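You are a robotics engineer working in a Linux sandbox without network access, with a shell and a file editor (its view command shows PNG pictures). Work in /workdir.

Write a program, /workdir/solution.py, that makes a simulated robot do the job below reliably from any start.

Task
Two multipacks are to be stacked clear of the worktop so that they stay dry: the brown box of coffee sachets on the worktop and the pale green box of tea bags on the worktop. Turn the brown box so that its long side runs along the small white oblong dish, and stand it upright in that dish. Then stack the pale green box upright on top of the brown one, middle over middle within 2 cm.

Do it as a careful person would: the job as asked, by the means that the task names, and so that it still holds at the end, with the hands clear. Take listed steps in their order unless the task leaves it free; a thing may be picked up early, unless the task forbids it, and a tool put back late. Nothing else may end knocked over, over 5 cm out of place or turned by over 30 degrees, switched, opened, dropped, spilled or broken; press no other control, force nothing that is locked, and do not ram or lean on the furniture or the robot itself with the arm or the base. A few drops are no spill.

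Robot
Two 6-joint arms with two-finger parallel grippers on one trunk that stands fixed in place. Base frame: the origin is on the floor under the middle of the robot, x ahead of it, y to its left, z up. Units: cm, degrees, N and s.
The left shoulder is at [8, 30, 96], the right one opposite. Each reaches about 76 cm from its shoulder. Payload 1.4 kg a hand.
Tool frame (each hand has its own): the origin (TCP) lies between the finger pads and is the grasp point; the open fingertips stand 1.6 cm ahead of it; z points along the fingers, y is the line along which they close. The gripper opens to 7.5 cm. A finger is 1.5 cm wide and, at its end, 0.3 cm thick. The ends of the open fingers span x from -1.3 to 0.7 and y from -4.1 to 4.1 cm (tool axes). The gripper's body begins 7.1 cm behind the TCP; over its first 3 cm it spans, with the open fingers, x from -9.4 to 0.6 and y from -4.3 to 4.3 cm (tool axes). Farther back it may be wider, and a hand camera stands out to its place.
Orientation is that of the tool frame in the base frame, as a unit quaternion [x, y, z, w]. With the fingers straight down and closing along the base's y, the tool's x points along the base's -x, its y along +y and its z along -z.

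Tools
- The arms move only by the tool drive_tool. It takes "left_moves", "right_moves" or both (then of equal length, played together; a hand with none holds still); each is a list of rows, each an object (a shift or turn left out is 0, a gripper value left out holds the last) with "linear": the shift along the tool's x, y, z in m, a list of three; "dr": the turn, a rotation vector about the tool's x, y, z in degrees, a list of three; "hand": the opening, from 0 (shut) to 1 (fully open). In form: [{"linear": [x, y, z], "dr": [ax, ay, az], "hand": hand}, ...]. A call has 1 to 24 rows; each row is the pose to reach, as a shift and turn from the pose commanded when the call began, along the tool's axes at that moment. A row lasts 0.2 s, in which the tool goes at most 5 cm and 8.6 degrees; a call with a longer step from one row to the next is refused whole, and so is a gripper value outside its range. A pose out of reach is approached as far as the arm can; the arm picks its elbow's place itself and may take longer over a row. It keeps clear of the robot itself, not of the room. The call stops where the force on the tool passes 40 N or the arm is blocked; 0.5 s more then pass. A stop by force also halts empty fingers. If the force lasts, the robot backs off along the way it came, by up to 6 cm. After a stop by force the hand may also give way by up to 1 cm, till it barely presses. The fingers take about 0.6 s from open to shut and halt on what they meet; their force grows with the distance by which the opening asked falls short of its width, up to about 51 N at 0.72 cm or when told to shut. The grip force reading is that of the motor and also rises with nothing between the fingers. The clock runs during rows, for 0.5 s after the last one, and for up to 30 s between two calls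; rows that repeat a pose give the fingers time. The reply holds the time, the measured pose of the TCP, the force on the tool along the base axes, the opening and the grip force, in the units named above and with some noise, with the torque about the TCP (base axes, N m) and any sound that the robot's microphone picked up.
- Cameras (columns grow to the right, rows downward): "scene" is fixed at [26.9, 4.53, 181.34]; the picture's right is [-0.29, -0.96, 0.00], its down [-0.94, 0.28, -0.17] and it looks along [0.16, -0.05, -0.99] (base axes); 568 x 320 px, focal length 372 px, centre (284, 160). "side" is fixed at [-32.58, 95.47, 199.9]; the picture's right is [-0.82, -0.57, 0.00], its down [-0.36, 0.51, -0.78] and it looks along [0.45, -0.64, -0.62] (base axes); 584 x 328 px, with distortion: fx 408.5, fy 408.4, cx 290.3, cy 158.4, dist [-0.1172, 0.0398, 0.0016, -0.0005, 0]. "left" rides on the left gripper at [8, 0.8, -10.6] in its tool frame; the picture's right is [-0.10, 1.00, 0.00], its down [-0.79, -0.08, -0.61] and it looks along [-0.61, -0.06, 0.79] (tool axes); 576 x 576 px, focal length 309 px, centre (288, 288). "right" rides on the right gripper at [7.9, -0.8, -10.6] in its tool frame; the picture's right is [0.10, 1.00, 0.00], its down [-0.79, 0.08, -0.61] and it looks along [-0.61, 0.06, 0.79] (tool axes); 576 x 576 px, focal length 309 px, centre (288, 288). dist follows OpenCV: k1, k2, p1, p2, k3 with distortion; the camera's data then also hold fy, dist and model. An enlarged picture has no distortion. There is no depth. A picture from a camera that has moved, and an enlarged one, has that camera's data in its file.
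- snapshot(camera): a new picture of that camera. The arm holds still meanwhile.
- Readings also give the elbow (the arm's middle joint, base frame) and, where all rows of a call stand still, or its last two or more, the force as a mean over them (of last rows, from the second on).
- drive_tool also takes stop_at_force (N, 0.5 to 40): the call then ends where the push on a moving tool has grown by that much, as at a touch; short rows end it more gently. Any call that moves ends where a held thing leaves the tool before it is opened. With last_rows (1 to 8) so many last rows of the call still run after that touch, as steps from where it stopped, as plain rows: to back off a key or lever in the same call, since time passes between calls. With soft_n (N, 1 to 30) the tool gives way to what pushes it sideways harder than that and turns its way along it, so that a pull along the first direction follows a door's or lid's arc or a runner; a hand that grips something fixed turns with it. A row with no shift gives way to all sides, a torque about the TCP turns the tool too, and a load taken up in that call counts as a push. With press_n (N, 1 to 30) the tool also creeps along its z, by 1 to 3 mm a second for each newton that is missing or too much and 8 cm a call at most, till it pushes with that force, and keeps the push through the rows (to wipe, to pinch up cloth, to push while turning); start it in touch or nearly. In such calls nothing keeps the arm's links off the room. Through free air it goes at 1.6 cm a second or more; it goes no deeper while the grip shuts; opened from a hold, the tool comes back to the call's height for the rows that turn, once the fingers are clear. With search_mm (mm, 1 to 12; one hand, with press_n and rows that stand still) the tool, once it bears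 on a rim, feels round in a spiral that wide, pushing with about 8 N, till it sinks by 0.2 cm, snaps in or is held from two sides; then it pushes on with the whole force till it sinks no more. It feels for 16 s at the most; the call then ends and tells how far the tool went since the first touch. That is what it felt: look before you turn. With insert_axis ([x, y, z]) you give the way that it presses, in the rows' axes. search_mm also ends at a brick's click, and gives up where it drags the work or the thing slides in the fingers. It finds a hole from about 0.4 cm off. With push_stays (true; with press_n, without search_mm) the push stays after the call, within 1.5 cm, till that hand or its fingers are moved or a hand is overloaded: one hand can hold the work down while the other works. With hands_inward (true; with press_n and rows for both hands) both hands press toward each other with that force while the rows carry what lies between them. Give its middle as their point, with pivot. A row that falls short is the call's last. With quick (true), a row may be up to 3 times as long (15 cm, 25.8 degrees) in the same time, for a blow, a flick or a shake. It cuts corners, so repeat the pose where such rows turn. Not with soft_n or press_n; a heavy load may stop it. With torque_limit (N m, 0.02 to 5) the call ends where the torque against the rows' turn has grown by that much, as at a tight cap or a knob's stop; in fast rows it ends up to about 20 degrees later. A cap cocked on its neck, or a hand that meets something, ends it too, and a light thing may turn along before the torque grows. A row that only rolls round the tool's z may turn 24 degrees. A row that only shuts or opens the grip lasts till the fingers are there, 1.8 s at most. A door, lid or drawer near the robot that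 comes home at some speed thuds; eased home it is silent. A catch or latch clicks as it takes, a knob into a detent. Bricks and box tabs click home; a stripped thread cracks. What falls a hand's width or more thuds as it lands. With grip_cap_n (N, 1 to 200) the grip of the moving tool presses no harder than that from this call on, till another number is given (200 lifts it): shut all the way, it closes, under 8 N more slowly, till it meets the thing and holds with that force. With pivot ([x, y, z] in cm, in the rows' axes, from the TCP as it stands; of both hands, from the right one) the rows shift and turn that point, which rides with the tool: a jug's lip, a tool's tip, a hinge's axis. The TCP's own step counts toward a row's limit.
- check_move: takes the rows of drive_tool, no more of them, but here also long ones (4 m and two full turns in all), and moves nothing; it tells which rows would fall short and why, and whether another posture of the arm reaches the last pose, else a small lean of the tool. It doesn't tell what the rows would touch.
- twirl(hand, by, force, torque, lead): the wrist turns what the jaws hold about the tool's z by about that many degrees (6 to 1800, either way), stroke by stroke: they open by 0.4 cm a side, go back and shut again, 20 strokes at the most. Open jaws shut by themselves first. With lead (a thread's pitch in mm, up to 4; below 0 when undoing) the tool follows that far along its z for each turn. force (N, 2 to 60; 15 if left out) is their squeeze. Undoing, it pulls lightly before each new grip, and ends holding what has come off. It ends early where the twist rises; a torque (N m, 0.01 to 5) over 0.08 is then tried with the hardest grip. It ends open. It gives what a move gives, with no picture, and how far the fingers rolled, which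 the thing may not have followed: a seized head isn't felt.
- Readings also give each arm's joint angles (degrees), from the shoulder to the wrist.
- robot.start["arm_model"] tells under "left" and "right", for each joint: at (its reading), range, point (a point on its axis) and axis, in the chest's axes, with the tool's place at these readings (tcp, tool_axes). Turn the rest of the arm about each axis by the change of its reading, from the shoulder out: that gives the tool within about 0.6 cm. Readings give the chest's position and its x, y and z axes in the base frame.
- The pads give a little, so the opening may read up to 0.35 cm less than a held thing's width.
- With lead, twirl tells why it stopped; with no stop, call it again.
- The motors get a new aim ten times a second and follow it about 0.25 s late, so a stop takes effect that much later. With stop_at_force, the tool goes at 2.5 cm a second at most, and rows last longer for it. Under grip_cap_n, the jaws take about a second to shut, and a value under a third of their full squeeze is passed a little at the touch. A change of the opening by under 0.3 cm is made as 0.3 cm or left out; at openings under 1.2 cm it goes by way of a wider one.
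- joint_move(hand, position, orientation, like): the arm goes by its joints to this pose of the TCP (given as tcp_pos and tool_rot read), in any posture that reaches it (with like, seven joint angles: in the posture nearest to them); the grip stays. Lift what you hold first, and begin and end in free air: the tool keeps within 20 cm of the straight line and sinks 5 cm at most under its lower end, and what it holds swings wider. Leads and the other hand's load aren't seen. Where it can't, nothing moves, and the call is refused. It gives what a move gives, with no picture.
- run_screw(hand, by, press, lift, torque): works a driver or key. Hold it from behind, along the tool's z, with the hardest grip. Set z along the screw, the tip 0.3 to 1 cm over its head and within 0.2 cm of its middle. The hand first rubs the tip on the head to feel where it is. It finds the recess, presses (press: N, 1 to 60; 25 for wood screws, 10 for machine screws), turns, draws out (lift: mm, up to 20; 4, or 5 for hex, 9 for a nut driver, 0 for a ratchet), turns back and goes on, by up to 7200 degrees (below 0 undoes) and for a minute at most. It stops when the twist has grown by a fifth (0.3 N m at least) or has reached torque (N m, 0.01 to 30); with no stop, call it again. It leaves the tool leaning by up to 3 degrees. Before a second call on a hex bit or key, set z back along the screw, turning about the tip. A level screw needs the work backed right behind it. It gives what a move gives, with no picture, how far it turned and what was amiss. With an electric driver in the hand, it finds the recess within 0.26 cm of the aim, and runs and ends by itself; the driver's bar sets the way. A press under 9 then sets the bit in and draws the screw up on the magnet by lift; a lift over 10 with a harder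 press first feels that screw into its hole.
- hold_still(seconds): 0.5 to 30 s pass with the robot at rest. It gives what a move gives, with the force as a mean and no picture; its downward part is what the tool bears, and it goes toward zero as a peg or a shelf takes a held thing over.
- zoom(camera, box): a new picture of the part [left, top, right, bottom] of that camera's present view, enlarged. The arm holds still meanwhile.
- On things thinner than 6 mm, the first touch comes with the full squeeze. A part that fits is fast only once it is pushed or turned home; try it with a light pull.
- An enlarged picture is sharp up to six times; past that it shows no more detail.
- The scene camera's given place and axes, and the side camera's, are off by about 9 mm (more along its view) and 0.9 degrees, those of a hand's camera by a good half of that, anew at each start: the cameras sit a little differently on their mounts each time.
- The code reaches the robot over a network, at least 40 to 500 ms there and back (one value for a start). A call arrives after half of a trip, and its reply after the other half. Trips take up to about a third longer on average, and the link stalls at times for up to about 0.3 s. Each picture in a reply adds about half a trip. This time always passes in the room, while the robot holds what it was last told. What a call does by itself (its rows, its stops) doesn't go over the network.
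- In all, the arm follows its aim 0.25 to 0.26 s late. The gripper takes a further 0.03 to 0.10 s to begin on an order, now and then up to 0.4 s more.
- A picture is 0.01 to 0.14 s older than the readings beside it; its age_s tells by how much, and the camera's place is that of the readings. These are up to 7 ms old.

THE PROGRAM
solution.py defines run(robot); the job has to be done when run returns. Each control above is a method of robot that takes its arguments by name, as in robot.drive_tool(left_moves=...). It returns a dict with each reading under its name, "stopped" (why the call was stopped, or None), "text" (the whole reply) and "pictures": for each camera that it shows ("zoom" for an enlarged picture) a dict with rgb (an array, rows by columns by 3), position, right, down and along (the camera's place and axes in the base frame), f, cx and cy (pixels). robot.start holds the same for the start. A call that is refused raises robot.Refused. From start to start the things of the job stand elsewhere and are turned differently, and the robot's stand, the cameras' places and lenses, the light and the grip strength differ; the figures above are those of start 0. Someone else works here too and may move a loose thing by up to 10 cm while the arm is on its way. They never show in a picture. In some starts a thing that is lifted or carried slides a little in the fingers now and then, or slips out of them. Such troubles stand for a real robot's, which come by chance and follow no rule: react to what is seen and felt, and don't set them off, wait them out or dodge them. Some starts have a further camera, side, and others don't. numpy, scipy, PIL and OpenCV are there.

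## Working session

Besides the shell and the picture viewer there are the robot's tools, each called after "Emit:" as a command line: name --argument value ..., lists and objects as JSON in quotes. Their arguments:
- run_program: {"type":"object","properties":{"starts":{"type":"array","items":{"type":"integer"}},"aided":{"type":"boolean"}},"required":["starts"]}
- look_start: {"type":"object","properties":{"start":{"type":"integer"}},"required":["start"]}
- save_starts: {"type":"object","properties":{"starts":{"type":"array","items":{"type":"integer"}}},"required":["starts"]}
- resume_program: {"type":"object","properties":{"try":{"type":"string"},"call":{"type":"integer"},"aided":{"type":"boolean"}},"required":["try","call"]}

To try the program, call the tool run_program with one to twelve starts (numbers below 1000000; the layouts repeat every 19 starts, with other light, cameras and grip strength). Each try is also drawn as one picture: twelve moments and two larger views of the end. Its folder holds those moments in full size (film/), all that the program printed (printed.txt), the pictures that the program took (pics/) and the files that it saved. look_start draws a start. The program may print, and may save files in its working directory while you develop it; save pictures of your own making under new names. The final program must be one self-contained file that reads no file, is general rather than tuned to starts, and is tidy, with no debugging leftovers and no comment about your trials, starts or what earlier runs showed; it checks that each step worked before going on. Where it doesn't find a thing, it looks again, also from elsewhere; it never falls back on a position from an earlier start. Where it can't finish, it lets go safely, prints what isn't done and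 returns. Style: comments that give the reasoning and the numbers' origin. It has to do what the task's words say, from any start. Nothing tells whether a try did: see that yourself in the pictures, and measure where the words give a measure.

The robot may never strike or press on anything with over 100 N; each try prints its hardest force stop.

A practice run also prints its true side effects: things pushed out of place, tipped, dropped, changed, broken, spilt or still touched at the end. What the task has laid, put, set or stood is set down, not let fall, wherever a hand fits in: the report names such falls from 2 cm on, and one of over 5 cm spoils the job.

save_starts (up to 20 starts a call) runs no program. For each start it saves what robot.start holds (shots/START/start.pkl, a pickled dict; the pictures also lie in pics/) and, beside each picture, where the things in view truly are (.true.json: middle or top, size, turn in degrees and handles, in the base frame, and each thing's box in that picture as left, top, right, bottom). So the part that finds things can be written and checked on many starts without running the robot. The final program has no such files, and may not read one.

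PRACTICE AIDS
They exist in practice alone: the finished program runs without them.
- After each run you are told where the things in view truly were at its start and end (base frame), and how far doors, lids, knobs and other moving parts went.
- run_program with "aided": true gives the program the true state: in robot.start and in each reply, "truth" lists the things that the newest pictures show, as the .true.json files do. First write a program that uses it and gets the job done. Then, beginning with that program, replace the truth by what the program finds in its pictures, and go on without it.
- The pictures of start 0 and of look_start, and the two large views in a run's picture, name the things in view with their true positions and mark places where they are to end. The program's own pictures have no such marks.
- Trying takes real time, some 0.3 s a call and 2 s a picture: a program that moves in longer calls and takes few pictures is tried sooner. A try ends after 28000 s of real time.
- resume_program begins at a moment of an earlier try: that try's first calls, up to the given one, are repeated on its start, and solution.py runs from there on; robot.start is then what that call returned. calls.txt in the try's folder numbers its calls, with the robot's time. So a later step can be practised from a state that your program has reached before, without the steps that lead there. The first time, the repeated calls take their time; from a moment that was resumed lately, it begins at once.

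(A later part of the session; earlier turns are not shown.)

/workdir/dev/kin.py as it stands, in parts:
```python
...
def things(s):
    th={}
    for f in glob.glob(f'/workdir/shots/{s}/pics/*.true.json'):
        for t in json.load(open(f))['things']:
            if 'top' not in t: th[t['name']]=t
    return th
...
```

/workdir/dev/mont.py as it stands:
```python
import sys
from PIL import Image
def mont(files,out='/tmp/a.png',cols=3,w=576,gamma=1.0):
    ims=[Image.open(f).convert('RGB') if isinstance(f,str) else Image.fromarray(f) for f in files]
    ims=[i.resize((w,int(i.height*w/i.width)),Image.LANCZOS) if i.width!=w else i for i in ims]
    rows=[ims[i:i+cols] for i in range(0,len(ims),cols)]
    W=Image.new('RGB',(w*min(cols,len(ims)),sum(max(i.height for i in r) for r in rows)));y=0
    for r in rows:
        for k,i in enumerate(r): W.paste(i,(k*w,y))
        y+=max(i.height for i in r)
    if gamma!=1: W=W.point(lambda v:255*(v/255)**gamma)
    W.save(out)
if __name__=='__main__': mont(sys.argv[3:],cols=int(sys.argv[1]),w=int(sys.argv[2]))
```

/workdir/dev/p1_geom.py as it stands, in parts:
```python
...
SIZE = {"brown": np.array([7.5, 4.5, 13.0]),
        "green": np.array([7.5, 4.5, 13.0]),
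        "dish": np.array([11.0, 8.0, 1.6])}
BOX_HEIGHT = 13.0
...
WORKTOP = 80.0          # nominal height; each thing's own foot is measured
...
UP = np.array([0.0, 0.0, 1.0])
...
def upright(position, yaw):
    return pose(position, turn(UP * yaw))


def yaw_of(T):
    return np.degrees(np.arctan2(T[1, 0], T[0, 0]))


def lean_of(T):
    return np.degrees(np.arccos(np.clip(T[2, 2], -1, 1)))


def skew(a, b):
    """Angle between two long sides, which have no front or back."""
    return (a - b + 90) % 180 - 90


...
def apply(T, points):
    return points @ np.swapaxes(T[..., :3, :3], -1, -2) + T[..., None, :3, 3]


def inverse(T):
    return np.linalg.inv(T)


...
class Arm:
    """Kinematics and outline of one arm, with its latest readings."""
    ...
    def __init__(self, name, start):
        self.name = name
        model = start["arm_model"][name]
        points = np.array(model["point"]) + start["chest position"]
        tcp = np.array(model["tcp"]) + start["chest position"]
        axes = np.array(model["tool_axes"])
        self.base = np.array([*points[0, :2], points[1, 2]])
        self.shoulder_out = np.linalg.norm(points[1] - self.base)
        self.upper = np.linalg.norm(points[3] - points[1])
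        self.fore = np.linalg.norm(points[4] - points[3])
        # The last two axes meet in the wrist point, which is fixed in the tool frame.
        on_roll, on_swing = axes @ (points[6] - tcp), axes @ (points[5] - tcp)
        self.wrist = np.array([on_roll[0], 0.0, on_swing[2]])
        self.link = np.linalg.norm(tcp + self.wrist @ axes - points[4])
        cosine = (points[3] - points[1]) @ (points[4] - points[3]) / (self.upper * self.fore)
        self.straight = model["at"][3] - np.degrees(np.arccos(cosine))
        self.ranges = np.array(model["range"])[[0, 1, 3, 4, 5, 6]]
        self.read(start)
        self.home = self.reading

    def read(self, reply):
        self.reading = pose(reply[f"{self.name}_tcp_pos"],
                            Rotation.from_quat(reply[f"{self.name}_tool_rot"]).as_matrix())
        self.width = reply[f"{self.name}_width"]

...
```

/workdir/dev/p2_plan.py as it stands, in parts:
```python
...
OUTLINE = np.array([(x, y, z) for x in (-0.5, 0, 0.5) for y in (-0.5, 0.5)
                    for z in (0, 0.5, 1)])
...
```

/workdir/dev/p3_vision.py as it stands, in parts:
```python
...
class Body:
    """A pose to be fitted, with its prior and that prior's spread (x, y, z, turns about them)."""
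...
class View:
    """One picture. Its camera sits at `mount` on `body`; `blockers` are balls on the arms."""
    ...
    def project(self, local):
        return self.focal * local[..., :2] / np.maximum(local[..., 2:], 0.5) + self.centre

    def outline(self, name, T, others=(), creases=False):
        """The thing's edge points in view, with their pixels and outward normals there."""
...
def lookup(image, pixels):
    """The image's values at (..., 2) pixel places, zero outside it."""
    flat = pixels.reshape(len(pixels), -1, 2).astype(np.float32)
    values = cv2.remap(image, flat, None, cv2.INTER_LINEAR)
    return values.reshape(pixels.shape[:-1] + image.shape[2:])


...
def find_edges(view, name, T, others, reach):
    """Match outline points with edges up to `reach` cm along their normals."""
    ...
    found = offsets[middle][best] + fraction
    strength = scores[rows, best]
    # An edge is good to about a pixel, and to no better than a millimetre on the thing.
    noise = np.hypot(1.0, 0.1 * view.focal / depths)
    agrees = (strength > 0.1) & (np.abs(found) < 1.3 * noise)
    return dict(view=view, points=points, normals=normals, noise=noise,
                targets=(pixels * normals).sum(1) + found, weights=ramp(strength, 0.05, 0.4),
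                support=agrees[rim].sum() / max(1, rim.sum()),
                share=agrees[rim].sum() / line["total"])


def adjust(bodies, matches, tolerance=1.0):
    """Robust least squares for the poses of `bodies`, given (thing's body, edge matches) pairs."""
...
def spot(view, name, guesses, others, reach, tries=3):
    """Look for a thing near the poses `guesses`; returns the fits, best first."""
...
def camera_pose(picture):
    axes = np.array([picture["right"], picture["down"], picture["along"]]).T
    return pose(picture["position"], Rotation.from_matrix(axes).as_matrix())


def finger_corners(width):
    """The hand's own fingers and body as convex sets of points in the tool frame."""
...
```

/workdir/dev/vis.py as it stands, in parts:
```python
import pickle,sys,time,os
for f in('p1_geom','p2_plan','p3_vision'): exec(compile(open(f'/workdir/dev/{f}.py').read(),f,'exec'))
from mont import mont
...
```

View /tmp/a.png

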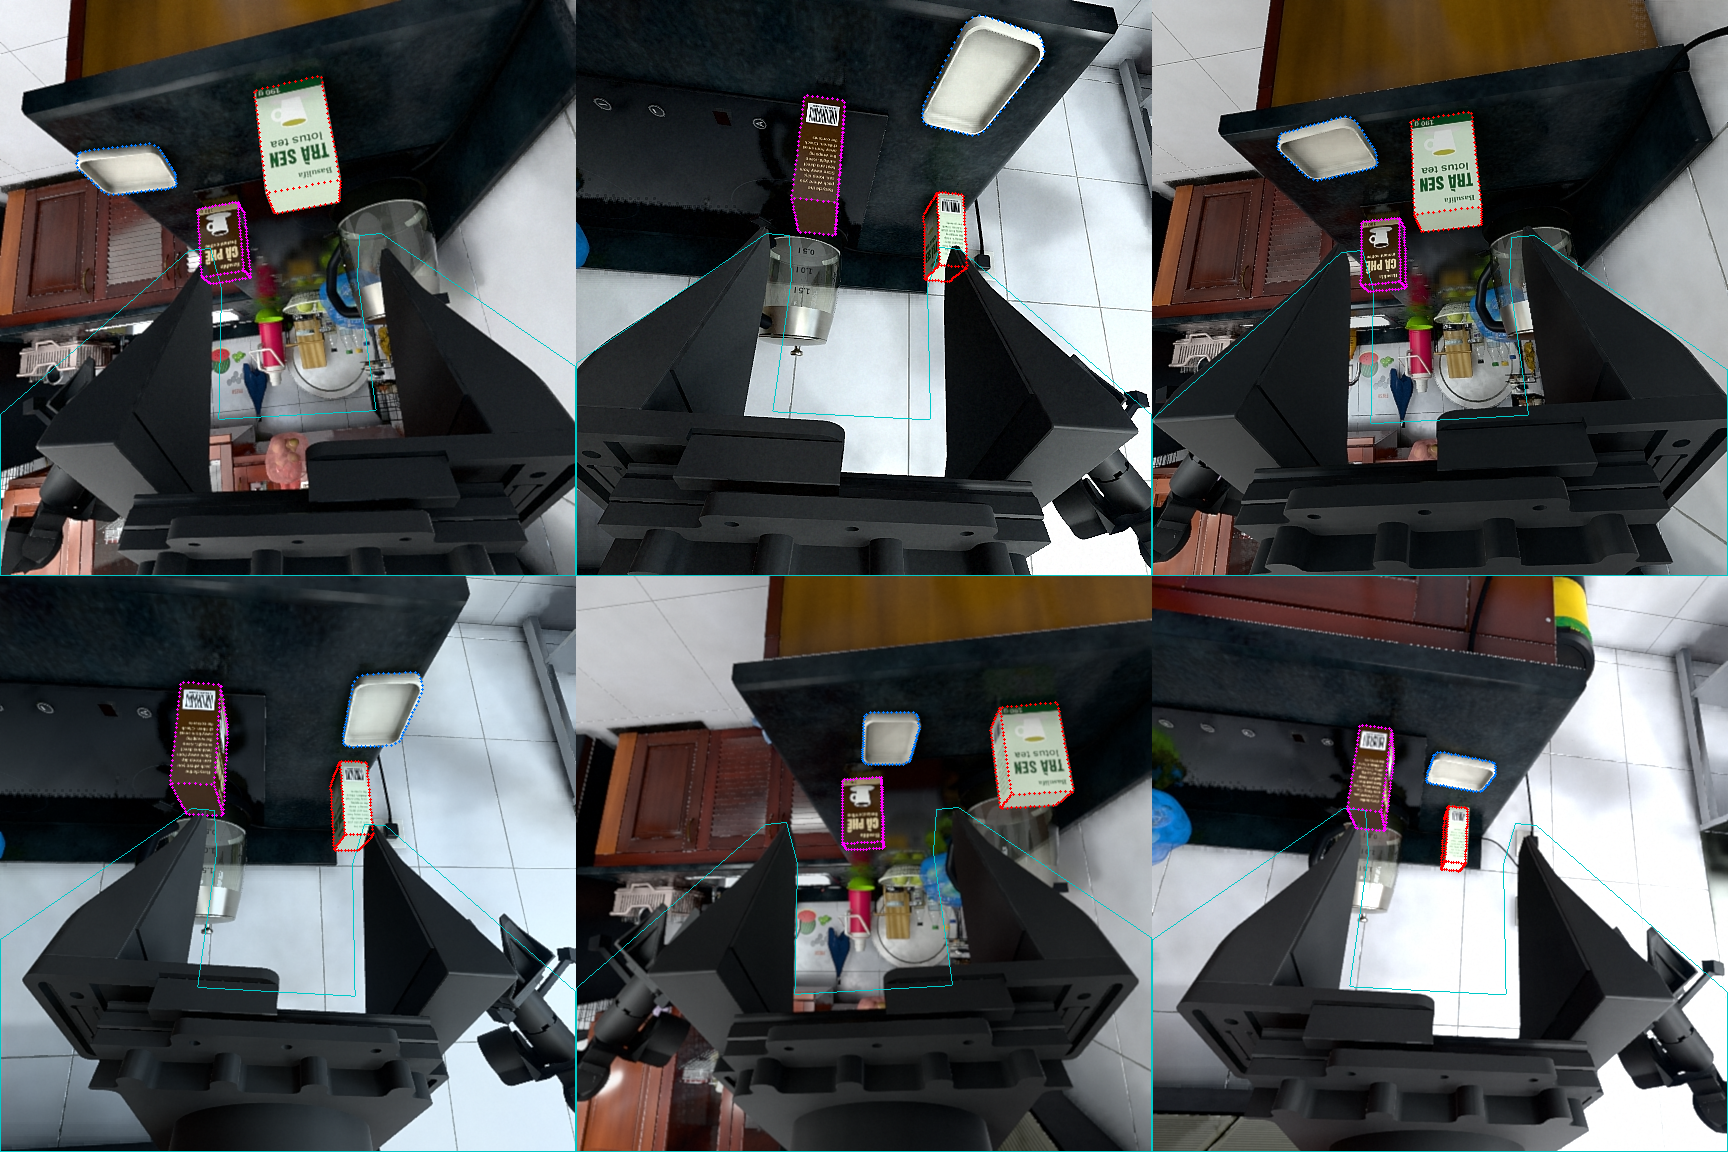

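```bash
cd /workdir/dev; python3 - <<'E'
s=open('p1_geom.py').read()
s=s.replace('''        self.read(start)
        self.home = self.reading
''','''        self.error = np.eye(4)      # true tool pose in the read one, as the cameras find it
        self.read(start)
        self.home = self.reading

    @property
    def tool(self):
        return self.reading @ self.error
''')
open('p1_geom.py','w').write(s)
s=open('p3_vision.py').read()
s=s.replace('''                share=agrees[rim].sum() / line["total"])''','''                share=agrees[rim].sum() / line["total"], shown=rim.sum() / line["total"])''')
open('p3_vision.py','w').write(s)
E
cat > p4_eyes.py <<'E'


def trusted(match, support=0.6):
    return match is not None and match["support"] >= support and match["share"] >= 0.18


class Eyes:
    """Keeps the poses of the things, and the cameras' errors, up to date."""

    def __init__(self, robot, arms):
        self.robot, self.arms = robot, arms
        self.things = {}
        self.spots = []                 # where things have stood
        self.scene = camera_pose(robot.start["pictures"]["scene"])
        self.known_errors = {}          # by camera, from pictures that showed several things

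    def hand_view(self, arm):
        picture = self.robot.snapshot(camera=arm.name)["pictures"][arm.name]
        # A hand's error is mostly fixed in its tool frame: once measured, it changes by only
        # some millimetres and a degree or so with posture and load.
        known = arm.name in self.known_errors
        body = Body(arm.reading @ self.known_errors.get(arm.name, np.eye(4)),
                    [0.4] * 3 + [1.0] * 3 if known else [0.7] * 3 + [3.0] * 3)
        other = next(a for a in self.arms if a is not arm)
        centres, radii = other.balls(other.tool)
        return View(arm.name, picture, body, inverse(arm.reading) @ camera_pose(picture),
                    (centres[0], radii), finger_corners(arm.width))

    def scene_view(self):
        """The fixed camera's picture, enlarged round the things once they are known."""
        whole = self.robot.start["pictures"]["scene"]
        box = full = np.tile(whole["rgb"].shape[1::-1], 2) * [0, 0, 1, 1]
        if len(self.things) == len(SIZE):
            corners = np.concatenate([T[:3, 3] + OUTLINE * [20, 20, 18] for T in self.things.values()])
            local = apply(inverse(self.scene), corners)
            pixels = whole["f"] * local[:, :2] / local[:, 2:] + [whole["cx"], whole["cy"]]
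            box = np.clip([*pixels.min(0), *pixels.max(0)], 0, np.tile(full[2:], 2))
        if min(box[2:] - box[:2]) < 40:
            box = full
        picture = self.robot.zoom(camera="scene", box=[int(v) for v in box])["pictures"]["zoom"]
        spread = [0.1] * 6 if "scene" in self.known_errors else [0.6] * 3 + [0.6] * 3
        balls = [arm.balls(arm.tool) for arm in self.arms]
        blockers = np.concatenate([c[0] for c, _ in balls]), np.concatenate([r for _, r in balls])
        return View("scene", picture, Body(self.scene, spread), np.eye(4), blockers)

    def others(self, name):
        return [(other, T) for other, T in self.things.items() if other != name]

    def fits_near(self, views, name, T, reach, yaws=(0,)):
        """(pose, matches) from each view that shows the thing near T."""
        guesses = [T @ upright((0, 0, 0), yaw) for yaw in yaws]
        fits = [spot(view, name, guesses, self.others(name), reach)[:1] for view in views]
        return [fit[0] for fit in fits if fit and trusted(fit[0][1])]

    def search(self, views, name):
        """Look for an upright thing all over the worktop in reach; returns (pose, fits) or None."""
        places = np.array([(x, y, WORKTOP) for x in range(24, 85, 6) for y in range(-42, 43, 6)])
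        middle = UP * SIZE[name][2] / 2
        candidates = []
        for view in views:
            # Only places with some of the right colour about them are worth an outline.
            coarse = cv2.blur(view.maps[name] * (1 - view.fingers), (25, 25))
            local = apply(inverse(view.camera), places + middle)
            likely = (local[:, 2] > 8) & (lookup(coarse, view.project(local)) > 0.08)
            guesses = [upright(place, yaw) for place in places[likely] for yaw in range(0, 180, 20)]
            for T, match in spot(view, name, guesses, self.others(name), 3.6, tries=8):
                if trusted(match) and match["share"] > 0.35 and lean_of(T) < 12:
                    candidate = upright([*T[:2, 3], WORKTOP], yaw_of(T))
                    if not any(np.hypot(*(candidate - known)[:2, 3]) < 2
                               and abs(skew(yaw_of(candidate), yaw_of(known))) < 10
                               for known in candidates):
                        candidates.append(candidate)
        best = (0.6, None)
        for T in candidates:
            fits = self.fits_near(views, name, T, 5, yaws=(-10, 0, 10))
            score = sum(match["support"] ** 2 * match["share"] ** 0.5 for _, match in fits)
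            best = max(best, (score, (T, fits)), key=lambda option: option[0])
        return best[1]

    def prior(self, name, T, loose):
        """A standing thing is upright on what carries it; a loose one may hang or lean anyhow."""
        if loose:
            return Body(T, (1.5, 1.5, 1.5, 5, 5, 6))
        level = np.clip(T[2, 3], WORKTOP, WORKTOP + 0.6)       # the hob lies 0.6 cm proud
        if T[2, 3] > WORKTOP + BOX_HEIGHT / 2:
            level = self.things["brown"][2, 3] + BOX_HEIGHT
        if name == "dish":
            return Body(upright([*T[:2, 3], WORKTOP], yaw_of(T)), (1, 1, 0.1, 0.2, 0.2, 5))
        return Body(upright([*T[:2, 3], level], yaw_of(T)), (1, 1, 0.25, 0.3, 0.3, 5))

    def look(self, loose=(), scene=True):
        """Take pictures and fit everything in them.

        Returns the names of the things seen, and of those that are not where they should show.
        """
        views = [self.hand_view(arm) for arm in self.arms] + ([self.scene_view()] if scene else [])
        bodies, matches, missing = {}, [], set()
        for name in ("green", "brown", "dish"):
            T = self.things.get(name)
            fits = [] if T is None else self.fits_near(views, name, T, 2.8)
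            if T is None or self.should_show(views, name, T, fits):
                found = self.search(views, name)
                if found and (not fits or self.evidence(found[1]) > self.evidence(fits) + 0.2):
                    self.things[name], fits = found
                elif not fits:
                    missing.add(name)
            if fits:
                bodies[name] = self.prior(name, self.things[name], name in loose)
                matches += [(bodies[name], match) for _, match in fits]
        unknowns = [*bodies.values(), *(view.body for view in views)]
        for tolerance in (20, 6, 2, 1):
            adjust(unknowns, matches, tolerance)
        for reach in (0.5, 0.3, 0.3):
            self.things.update({name: body.pose for name, body in bodies.items()})
            pairs = [(name, find_edges(view, name, body.pose, self.others(name), reach))
                     for name, body in bodies.items() for view in views]
            pairs = [(name, match) for name, match in pairs if trusted(match, 0.45)]
            adjust(unknowns, [(bodies[name], match) for name, match in pairs])
        self.things.update({name: body.pose for name, body in bodies.items()})
        seen = {name for name, match in pairs if trusted(match)}
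        self.calibrate(views, pairs)
        self.spots += [self.things[name][:2, 3] for name in seen - set(loose)]
        return seen, missing | (set(bodies) - seen)

    @staticmethod
    def evidence(fits):
        return sum(match["support"] ** 2 * match["share"] ** 0.5 for _, match in fits)

    def should_show(self, views, name, T, fits):
        """Whether a hand's camera has a good view of the place without finding the thing there."""
        found = [match["view"] for _, match in fits if match["support"] > 0.72]
        if any(view.name != "scene" for view in found):
            return False
        matches = [find_edges(view, name, T, self.others(name), 0.5) for view in views[:2]]
        return any(match and match["shown"] > 0.55 for match in matches)

    def calibrate(self, views, pairs):
        for view in views:
            count = sum(match["view"] is view and match["share"] > 0.35 for _, match in pairs)
            if view.name == "scene":
                self.scene = view.body.pose
                error = None
            else:
                arm = next(a for a in self.arms if a.name == view.name)
                error = arm.error = inverse(arm.reading) @ view.body.pose
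            if count >= 2:
                self.known_errors[view.name] = error
E
sed -i "s/for f in('p1_geom','p2_plan','p3_vision')/for f in('p1_geom','p2_plan','p3_vision','p4_eyes')/" vis.py
cat > t_eyes.py <<'E'
from vis import *
class Fake:
    def __init__(s,st): s.start=st
    def snapshot(s,camera): return dict(pictures={camera:s.e['pics'][camera]})
    def zoom(s,camera,box): return dict(pictures={'zoom':s.e['pics'][camera]})
use_scene=int(sys.argv[1]); errs=[]
for d in sys.argv[2:]:
    st,log=pickle.load(open(f'/workdir/runs/{d}/log.pkl','rb'))
    arms=[Arm(n,st) for n in('left','right')]; rb=Fake(st); eyes=Eyes(rb,arms); grip=None; last=None
    for i,e in enumerate(log):
        rb.e=e
        for a in arms: a.read(e['read'])
        loose=()
        if e['held']:
            a=arms[e['held'][0]=='right']; n=e['held'][1]; loose=(n,)
            if grip is None: grip=inverse(prev[a.name])@eyes.things[n]
            eyes.things[n]=a.tool@grip
        elif last: loose=(last,)
        t=time.time(); seen,missing=eyes.look(loose,scene=use_scene and 'scene' in e['pics']); t=time.time()-t
        prev={a.name:a.tool for a in arms}
        if e['held']: grip=inverse(a.tool)@eyes.things[n]; last=n
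        else: grip=None; last=None
        er={k:apply(T,UP[None]*SIZE[k][2]/2)[0]-e['things'][k][:3,3]-UP*SIZE[k][2]/2 for k,T in eyes.things.items()}
        dy={k:skew(yaw_of(T),yaw_of(e['things'][k])) for k,T in eyes.things.items()}
        o=f"{d[9:]} {i:2d} {e['tag']:6s} {t:.1f}s "+''.join(sorted(k[0] for k in seen)).ljust(3)+(' MISSING '+str(missing) if missing else '')
        if loose:
            n=loose[0]; ref='dish' if n=='brown' else 'brown'
            if e['tag'] in('hover','low','down','left') and np.linalg.norm((e['things'][n]-e['things'][ref])[:2,3])<3:
                print(o,n,'rel',er[n]-er[ref],'yaw %.1f'%(dy[n]-dy[ref]),'lean %.1f/%d'%(lean_of(eyes.things[n]),e['tilt'][n])); errs.append(er[n]-er[ref]); continue
        if e['tag']=='survey' or missing or max(np.abs(v).max() for v in er.values())>1.2 or max(map(abs,dy.values()))>4: print(o,*[f"{k[0]}{v} {dy[k]:.0f}" for k,v in er.items()])
print('rms',np.sqrt((np.array(errs)**2).mean(0))*10,'max',np.abs(errs).max(0)*10)
E
python3 t_eyes.py 1 004_start0 004_start7 005_start2 005_start5 005_start6; python3 t_eyes.py 0 004_start0 004_start7 005_start2 005_start5 005_start6 | tail -1
```

```text
0  0 survey 5.1s bdg g[-0.2 -0.5 -0. ] -0 b[-0.4 -0.6 -0.1] 0 d[-0.4 -0.6 -0.1] -0
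0  5 hover  0.2s bd  brown rel [0.1 0.2 0.3] yaw 0.1 lean 1.3/2
0  6 low    0.1s bd  brown rel [0.1 0.5 0.5] yaw 0.3 lean 0.9/2
0  7 down   0.1s bd  brown rel [0.5 0.6 0.5] yaw -1.6 lean 1.2/3
0  8 left   0.2s bdg brown rel [ 0.  -0.1 -0.1] yaw -0.0 lean 0.6/0
0  9 pre    0.2s bdg g[-1.5 -0.8  0. ] -1 b[-0.5 -0.4 -0.2] -0 d[-0.6 -0.1  0. ] 1
0 13 hover  0.2s bdg green rel [-0.   0.3  0.4] yaw -0.3 lean 1.6/2
0 14 low    0.2s bdg green rel [-0.1  0.3  0.4] yaw -0.4 lean 1.8/2
0 15 down   0.2s bdg green rel [-0.   0.2  0.4] yaw -0.6 lean 1.4/1
0 16 left   0.2s bdg green rel [-0.1  0.4  0.3] yaw -0.2 lean 0.4/0
7  0 survey 5.3s bdg g[0.6 0.8 0. ] 0 b[ 0.9  0.7 -0.1] 0 d[ 0.6  0.6 -0.1] 0
7  3 grip   0.1s dg  g[ 0.5  1.3 -0. ] 4 b[ 0.8  0.7 -0. ] 1 d[ 0.4  1.1 -0. ] 0
7  4 lift   0.1s dg  g[-0.2  1.7  0.1] 17 b[ 0.8  0.7 -0. ] 1 d[0.5 1.  0. ] 0
7  5 hover  0.2s bdg g[0.4 1.2 0.1] 1 b[0.7 0.8 0.1] 1 d[ 0.5  0.8 -0. ] 0
7  6 low    0.1s dg  g[0.5 1.5 0.1] 1 b[0.7 0.8 0.1] 1 d[ 0.6  1.2 -0. ] 1
7  7 down   0.1s dg  g[0.4 1.6 0. ] 1 b[0.7 0.8 0.1] 1 d[ 0.5  1.4 -0. ] 1
7  8 left   1.4s bdg g[ 0.5  1.3 -0. ] 0 b[0.6 1.2 0.1] 1 d[ 0.4  1.1 -0. ] 0
7 10 at     0.2s bdg g[0.3 1.4 0.1] 6 b[0.9 0.9 0. ] 1 d[ 0.5  1.1 -0. ] 0
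7 11 grip   0.2s bdg g[0.4 1.4 0.1] 5 b[ 0.9  1.  -0.4] 1 d[ 0.5  1.2 -0. ] 0
7 12 lift   0.2s bdg g[0.5 1.3 0.1] 1 b[ 0.9  1.  -0.1] 0 d[ 0.5  1.  -0. ] 0
7 13 hover  0.2s bdg brown rel [ 0.  -0.2 -0.2] yaw -0.5 lean 0.4/1
7 14 low    0.2s bdg brown rel [ 0.1 -0.2 -0.1] yaw -0.5 lean 0.3/1
7 15 down   0.2s bdg brown rel [ 0.1 -0.  -0.4] yaw -10.3 lean 2.1/1
7 16 left   0.3s bdg brown rel [ 0.1 -0.4 -0.3] yaw -4.0 lean 0.1/0
7 17 pre    0.2s bdg g[ 0.4  1.3 -0. ] 1 b[ 0.3  1.2 -0.1] -0 d[0.3 1.2 0. ] 1
7 18 at     0.1s bdg g[0.1 1.6 0.1] 0 b[ 0.4  1.2 -0.2] -0 d[0.2 1.4 0. ] 2
7 19 grip   0.1s bdg g[ 0.2  1.7 -0.1] 1 b[ 0.4  1.4 -0.2] 0 d[0.2 1.6 0. ] 2
7 20 lift   0.2s bdg g[ 0.2  1.9 -0. ] 1 b[ 0.4  1.5 -0.3] 1 d[0.3 1.7 0. ] 2
7 21 hover  0.2s bdg green rel [-0.2  0.2  0.2] yaw 0.8 lean 2.4/2
7 22 low    0.2s bdg green rel [-0.1  0.2  0.2] yaw 0.8 lean 2.0/2
7 23 down   0.2s bdg green rel [-0.1  0.1  0.2] yaw 1.2 lean 2.1/2
7 24 left   0.2s bdg green rel [-0.3 -0.2  0.5] yaw 3.2 lean 1.8/0
7 25 end    0.2s bdg g[ 0.5  1.2 -0.2] -1 b[ 0.4  1.4 -0.5] 0 d[ 0.3  1.3 -0.1] 0
2  0 survey 5.3s bdg g[ 1.   0.3 -0.1] 1 b[ 1.1  0.4 -0.2] 1 d[ 0.9  0.2 -0. ] 0
2  3 lift   0.1s bdg g[ 1.  -0.1 -0.1] 0 b[ 0.2  2.1 -0.3] -2 d[ 1.1 -0.5  0.1] -0
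2  6 left   0.2s bdg g[ 0.9  0.5 -0.3] -0 b[ 1.3  0.1 -0.2] 1 d[ 0.7  0.3 -0. ] 0
2  9 lift   0.2s bdg g[ 0.8  0.8 -0.1] -0 b[ 1.2  0.2 -0.5] 1 d[ 0.7  0.7 -0. ] 0
2 10 hover  0.2s bdg brown rel [ 0.1  0.  -0.1] yaw 1.2 lean 6.5/6
2 11 down   0.2s bdg brown rel [0.1 0.2 0.1] yaw 1.9 lean 7.6/7
2 12 left   0.2s bdg brown rel [ 0.1  0.1 -0.1] yaw 0.6 lean 0.5/0
2 14 at     0.2s bdg g[0.7 0.4 0. ] 0 b[ 1.4  1.5 -0.5] 0 d[ 0.   0.3 -0. ] -0
2 15 lift   0.2s bdg g[0.7 0.3 0. ] 1 b[ 1.2  1.2 -0.7] 0 d[-0.2 -0.2  0. ] 0
2 16 hover  0.2s bdg green rel [-0.7 -0.4  1.2] yaw 3.5 lean 3.6/6
2 17 down   0.9s bd  MISSING {'green'} green rel [-0.7 -0.6  1.1] yaw 5.0 lean 3.4/5
2 18 left   0.2s bdg green rel [-0.6 -2.2  0.5] yaw 3.8 lean 8.1/0
2 19 end    0.2s dg  MISSING {'brown'} g[ 0.4 -1.1 -0.4] -1 b[ 0.6  0.3 -0.5] 14 d[-0.  0.  0.] 0
5  0 survey 5.1s bdg g[ 1.1  0.3 -0.2] -3 b[ 0.9  0.4 -0.3] -0 d[ 0.9  0.5 -0. ] -0
5  1 pre    0.2s bdg g[ 0.3  0.6 -0.1] 5 b[ 0.7  0.4 -0.3] -0 d[ 0.7  0.5 -0.1] -0
5  2 at     0.1s bdg g[-0.   0.9 -0.3] 6 b[ 0.3  0.4 -0.2] 0 d[ 0.2  0.5 -0.1] 0
5  3 lift   0.1s bdg g[-0.   0.6 -1.6] -1 b[ 0.3  0.5 -0.1] 0 d[ 0.3  0.7 -0. ] 0
5  5 down   0.1s bdg g[ 1.   0.6 -0.6] 1 b[ 0.5 -0.3 -0.2] -4 d[ 0.4  0.1 -0.1] -1
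5  7 pre    0.8s bdg g[ 3.8  5.5 -0.1] -22 b[ 0.6  0.1 -0.7] 0 d[0.5 0.2 0.1] 0
5  8 at     0.1s bdg g[4.1 4.8 0.1] -32 b[ 1.1 -0.3 -0.4] 0 d[-0.   0.6 -0. ] 0
5  9 lift   0.7s bdg g[4.2 2.7 0.2] -23 b[ 1.3 -0.6 -0.4] 1 d[ 0.6  0.2 -0. ] 0
5 10 hover  0.2s bd  g[4.2 2.7 0.2] -23 b[ 0.8 -1.4 -1.3] 0 d[ 0.2  0.5 -0.1] -0
5 11 down   0.1s bd  g[4.2 2.7 0.2] -23 b[ 0.5 -1.5 -2.6] 1 d[-0.5  1.8 -0.1] -0
5 12 left   0.2s bd  g[4.2 2.7 0.2] -23 b[ 0.6 -0.1 -1.1] -0 d[ 0.4  0.1 -0.2] 1
5 13 pre    0.5s bd  MISSING {'green'} g[4.2 2.7 0.2] -23 b[ 0.7 -0.1 -0.3] -0 d[ 0.7 -0.  -0.1] -0
5 14 at     0.1s bd  g[4.2 2.7 0.2] -23 b[ 0.7 -0.1 -0.1] 0 d[ 0.7  0.1 -0. ] 0
5 15 lift   0.1s bdg g[4.  3.4 0.3] -20 b[ 0.8 -0.2  0. ] -1 d[ 0.9  0.3 -0. ] -1
5 16 hover  0.2s bdg brown rel [-0.   0.1 -0.1] yaw -0.1 lean 2.2/3
5 17 down   0.1s bdg brown rel [-0.1 -0.9 -0.2] yaw 0.4 lean 3.2/3
5 18 left   0.2s bdg brown rel [ 0.2 -0.3  0.2] yaw -1.6 lean 2.4/0
5 19 pre    0.2s bdg g[ 3.3  2.6 -0.3] -20 b[ 0.8 -0.1  0. ] -0 d[ 0.7 -0.1  0.1] -0
5 20 at     0.1s bdg g[ 2.7  1.9 -0.1] -14 b[ 0.8 -0.2 -0. ] -1 d[0.8 0.  0. ] -0
5 21 lift   0.1s bdg g[ 0.7 -0.3 -0.1] -15 b[ 0.5 -0.4 -0.3] -0 d[ 0.3 -0.5 -0. ] 1
5 22 hover  0.2s bdg green rel [ 0.5 -0.3 -0.5] yaw -16.1 lean 2.6/3
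5 23 down   0.1s bdg green rel [ 0.1  0.  -0.5] yaw -1.1 lean 2.0/2
5 24 left   0.2s bdg green rel [-0.1 -0.3 -0. ] yaw 0.3 lean 0.1/0
6  0 survey 5.6s bdg g[-0.4  1.2  0.3] 0 b[ 0.1  0.6 -0.5] -0 d[-0.2  0.8 -0.1] 0
6  1 pre    1.3s bd  MISSING {'green'} g[-1.6  5.3 -0.2] 42 b[ 0.3  0.5 -0.3] 0 d[ 0.1  0.5 -0.1] 1
6  2 at     0.6s bd  MISSING {'green'} g[ 0.4 19.3  0. ] 41 b[ 0.4  0.1 -0.5] 0 d[ 0.1  0.5 -0.1] -0
6  3 lift   0.5s bdg g[ 4.2 13.   0.2] 34 b[0.4 0.1 0.2] 1 d[-0.1 -0.6  0. ] 0
6  4 hover  0.2s bd  brown rel [0.2 0.  0. ] yaw 1.3 lean 1.8/2
6  5 down   0.1s bd  brown rel [ 0.3  0.3 -2.5] yaw 1.8 lean 0.4/2
6  6 left   0.2s bd  brown rel [ 0.2 -0.2 -0.6] yaw -1.7 lean 2.9/0
6  7 pre    1.8s bdg g[-0.3  0.4 -0.2] 1 b[ 1.3  2.3 -0.6] -8 d[-0.3  1.   0. ] 2
6  8 at     0.1s bdg g[-0.8 -0.9 -0.1] -0 b[ 1.8  2.9 -0.7] -4 d[-0.2  0.7  0. ] 5
6  9 lift   0.2s bdg g[-1.8 -0.  -1. ] 4 b[ 2.   2.9 -0.8] -4 d[-0.   0.6  0. ] 5
6 10 hover  0.2s bdg green rel [-1.1 -2.5  1.3] yaw -0.7 lean 1.3/0
6 11 down   0.1s bdg green rel [-2.  -3.8  0.3] yaw -2.2 lean 4.8/0
6 12 left   0.2s bdg green rel [ 0.4 -0.2  1.3] yaw 0.9 lean 3.7/0
6 13 end    1.2s bdg g[-2.1  2.6 -0.6] 4 b[-1.   1.3 -0.9] 0 d[-1.   1.2 -0. ] -1
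rms [4.8 9.2 6.8] max [20.4 37.8 25.4]
rms [7.9 7.7 7.4] max [27.  24.8 32.4]
```

```bash
cd /workdir/dev; wc -l *.py; cat p1_geom.py
```

```text
   43 kin.py
   13 mont.py
  207 p1_geom.py
  254 p2_plan.py
  269 p3_vision.py
  147 p4_eyes.py
   22 t_cam.py
   31 t_eyes.py
    9 t_log.py
   24 t_plan.py
   15 tri.py
   24 vis.py
   89 x_aided.py
 1147 total
import itertools

import cv2
import numpy as np
from scipy.spatial import ConvexHull
from scipy.spatial.transform import Rotation

# Lengths are in cm and angles in degrees. A pose is a 4 x 4 matrix in the base frame.
# A thing's pose has its origin in the middle of its foot, x along its long side, z up.
SIZE = {"brown": np.array([7.5, 4.5, 13.0]),
        "green": np.array([7.5, 4.5, 13.0]),
        "dish": np.array([11.0, 8.0, 1.6])}
BOX_HEIGHT = 13.0
DISH_FLOOR = 0.4        # the dish's floor over the worktop
WORKTOP = 80.0          # nominal height; each thing's own foot is measured
CEILING = 137.0         # 7 cm under the wall cupboards
UP = np.array([0.0, 0.0, 1.0])


class Trouble(Exception):
    """A step cannot be done as planned."""


# ---------------------------------------------------------------- poses

def pose(position=(0, 0, 0), rotation=np.eye(3)):
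    T = np.eye(4)
    T[:3, :3], T[:3, 3] = rotation, position
    return T


def turn(vector):
    return Rotation.from_rotvec(vector, degrees=True).as_matrix()


def turn_vector(rotation):
    return Rotation.from_matrix(rotation).as_rotvec(degrees=True)


def upright(position, yaw):
    return pose(position, turn(UP * yaw))


def yaw_of(T):
    return np.degrees(np.arctan2(T[1, 0], T[0, 0]))


def lean_of(T):
    return np.degrees(np.arccos(np.clip(T[2, 2], -1, 1)))


def skew(a, b):
    """Angle between two long sides, which have no front or back."""
    return (a - b + 90) % 180 - 90


def raised(T, height):
    return pose(UP * height) @ T


def backed(T, distance):
    return T @ pose((0, 0, -distance))


def apply(T, points):
    return points @ np.swapaxes(T[..., :3, :3], -1, -2) + T[..., None, :3, 3]


def inverse(T):
    return np.linalg.inv(T)


def gap(A, B):
    """Distance and angle between two poses."""
    return (np.linalg.norm(A[:3, 3] - B[:3, 3]),
            np.linalg.norm(turn_vector(A[:3, :3].T @ B[:3, :3])))


def hand_axes(heading, tilt):
    """Jaws closing level, fingers swung from straight down toward `heading` by `tilt`."""
    return turn(UP * heading) @ turn([0, 180 - tilt, 0])


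def between(A, B, shares):
    """Poses on the straight way from A to B."""
    shares = np.asarray(shares, float)[:, None]
    way = np.tile(np.eye(4), (len(shares), 1, 1))
    way[:, :3, :3] = A[:3, :3] @ turn(shares * turn_vector(A[:3, :3].T @ B[:3, :3]))
    way[:, :3, 3] = A[:3, 3] + shares * (B[:3, 3] - A[:3, 3])
    return way


def sampled(waypoints):
    """Poses at most 2 cm and 8 degrees apart along a chain of waypoints."""
    parts = [waypoints[0][None]]
    for A, B in zip(waypoints, waypoints[1:]):
        distance, angle = gap(A, B)
        count = int(max(distance / 2, angle / 8)) + 1
        parts.append(between(A, B, np.arange(1, count + 1) / count))
    return np.concatenate(parts)


def box_distance(points, T, size):
    """Signed distance of points from a box that stands at pose T."""
    local = (points - T[:3, 3]) @ T[:3, :3] - UP * size[2] / 2
    excess = np.abs(local) - size / 2
    return np.linalg.norm(np.maximum(excess, 0), axis=-1) + np.minimum(excess.max(axis=-1), 0)


# ---------------------------------------------------------------- the arms

def hand_balls():
    """The open hand as balls (x, y, z, radius) in the tool frame.

    Fingers, body and camera follow the robot's data; the finger slides stand out
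    to about 7.5 cm a side.
    """
    balls = [(8, 0, -10.6, 2.2), (5, 0, -11.3, 1.2), (2, 0, -12, 1.2),
             (-4.4, 0, -12, 3.4), (-4.4, 0, -16.6, 3.6)]
    balls += [(x, y, -8.7, 1.6) for x in (-8, -4.4, -0.9) for y in (-6, -3, 0, 3, 6)]
    for side in (-1, 1):
        balls += [(-0.3, side * 4.3, 1.0, 0.7), (-0.7, side * 4.6, -1.0, 1.0),
                  (-1.3, side * 5.0, -3.2, 1.4), (-1.0, side * 5.4, -5.8, 1.7),
                  (-4.2, side * 5.4, -5.8, 1.7)]
    return np.array(balls, float)


class Arm:
    """Kinematics and outline of one arm, with its latest readings."""

    HAND = hand_balls()

    def __init__(self, name, start):
        self.name = name
        model = start["arm_model"][name]
        points = np.array(model["point"]) + start["chest position"]
        tcp = np.array(model["tcp"]) + start["chest position"]
        axes = np.array(model["tool_axes"])
        self.base = np.array([*points[0, :2], points[1, 2]])
        self.shoulder_out = np.linalg.norm(points[1] - self.base)
        self.upper = np.linalg.norm(points[3] - points[1])
        self.fore = np.linalg.norm(points[4] - points[3])
        # The last two axes meet in the wrist point, which is fixed in the tool frame.
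        on_roll, on_swing = axes @ (points[6] - tcp), axes @ (points[5] - tcp)
        self.wrist = np.array([on_roll[0], 0.0, on_swing[2]])
        self.link = np.linalg.norm(tcp + self.wrist @ axes - points[4])
        cosine = (points[3] - points[1]) @ (points[4] - points[3]) / (self.upper * self.fore)
        self.straight = model["at"][3] - np.degrees(np.arccos(cosine))
        self.ranges = np.array(model["range"])[[0, 1, 3, 4, 5, 6]]
        self.error = np.eye(4)      # true tool pose in the read one, as the cameras find it
        self.read(start)
        self.home = self.reading

    @property
    def tool(self):
        return self.reading @ self.error

    def read(self, reply):
        self.reading = pose(reply[f"{self.name}_tcp_pos"],
                            Rotation.from_quat(reply[f"{self.name}_tool_rot"]).as_matrix())
        self.width = reply[f"{self.name}_width"]

    def solve(self, poses):
        """Closed-form posture for tool poses: joint angles, joint places and the margin.

        The margin is the least angle left to any joint's stop; 1 cm of unused reach
        counts as 5 degrees.
        """
        poses = np.reshape(poses, (-1, 4, 4))
        x, z = poses[:, :3, 0], poses[:, :3, 2]
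        wrist = apply(poses, self.wrist[None])[:, 0]
        yaw = np.arctan2(*(wrist - self.base)[:, 1::-1].T)
        out = np.stack([np.cos(yaw), np.sin(yaw), 0 * yaw], 1)
        across = np.cross(UP, out)
        swing = np.clip((z * across).sum(1), -0.9999, 0.9999)
        link = (z - swing[:, None] * across) / np.sqrt(1 - swing ** 2)[:, None]
        motor = np.cross(across, link)
        roll = np.arctan2((np.cross(motor, x) * z).sum(1), (motor * x).sum(1))
        shoulder = self.base + self.shoulder_out * out
        pitch_joint = wrist - self.link * link
        ahead, above = ((pitch_joint - shoulder) * out).sum(1), (pitch_joint - shoulder)[:, 2]
        span = np.hypot(ahead, above)
        bend = np.arccos(np.clip((span ** 2 - self.upper ** 2 - self.fore ** 2)
                                 / (2 * self.upper * self.fore), -1, 1))
        lift = np.arctan2(ahead, above) - np.arctan2(self.fore * np.sin(bend),
                                                     self.upper + self.fore * np.cos(bend))
        elbow = shoulder + self.upper * (np.sin(lift)[:, None] * out + np.cos(lift)[:, None] * UP)
        pitch = np.arctan2((link * out).sum(1), link[:, 2]) % (2 * np.pi)
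        angles = np.degrees([yaw, lift, bend, pitch - lift - bend, np.arcsin(swing), roll]).T
        angles += [0, 0, self.straight, -self.straight, 90, 0]
        margin = np.minimum(angles - self.ranges[:, 0], self.ranges[:, 1] - angles).min(1)
        margin = np.minimum(margin, 5 * (self.upper + self.fore - span))
        return dict(angles=angles, margin=margin, shoulder=shoulder, elbow=elbow, across=across,
                    pitch_joint=pitch_joint, wrist=wrist, motor=motor)

    def margin(self, poses):
        return self.solve(poses)["margin"]

    def balls(self, poses):
        """Centres (pose, ball, xyz) and radii of balls that cover the arm."""
        poses = np.reshape(poses, (-1, 4, 4))
        joints = self.solve(poses)
        links = [a + share * (b - a) for share in (0.2, 0.4, 0.6, 0.8, 1.0) for a, b in
                 ((joints["shoulder"], joints["elbow"]), (joints["elbow"], joints["pitch_joint"]))]
        links.append(joints["wrist"] - 6 * joints["motor"])
        centres = np.concatenate([apply(poses, self.HAND[:, :3]), np.stack(links, 1)], 1)
        return centres, np.concatenate([self.HAND[:, 3], np.full(len(links), 4.3)])
```

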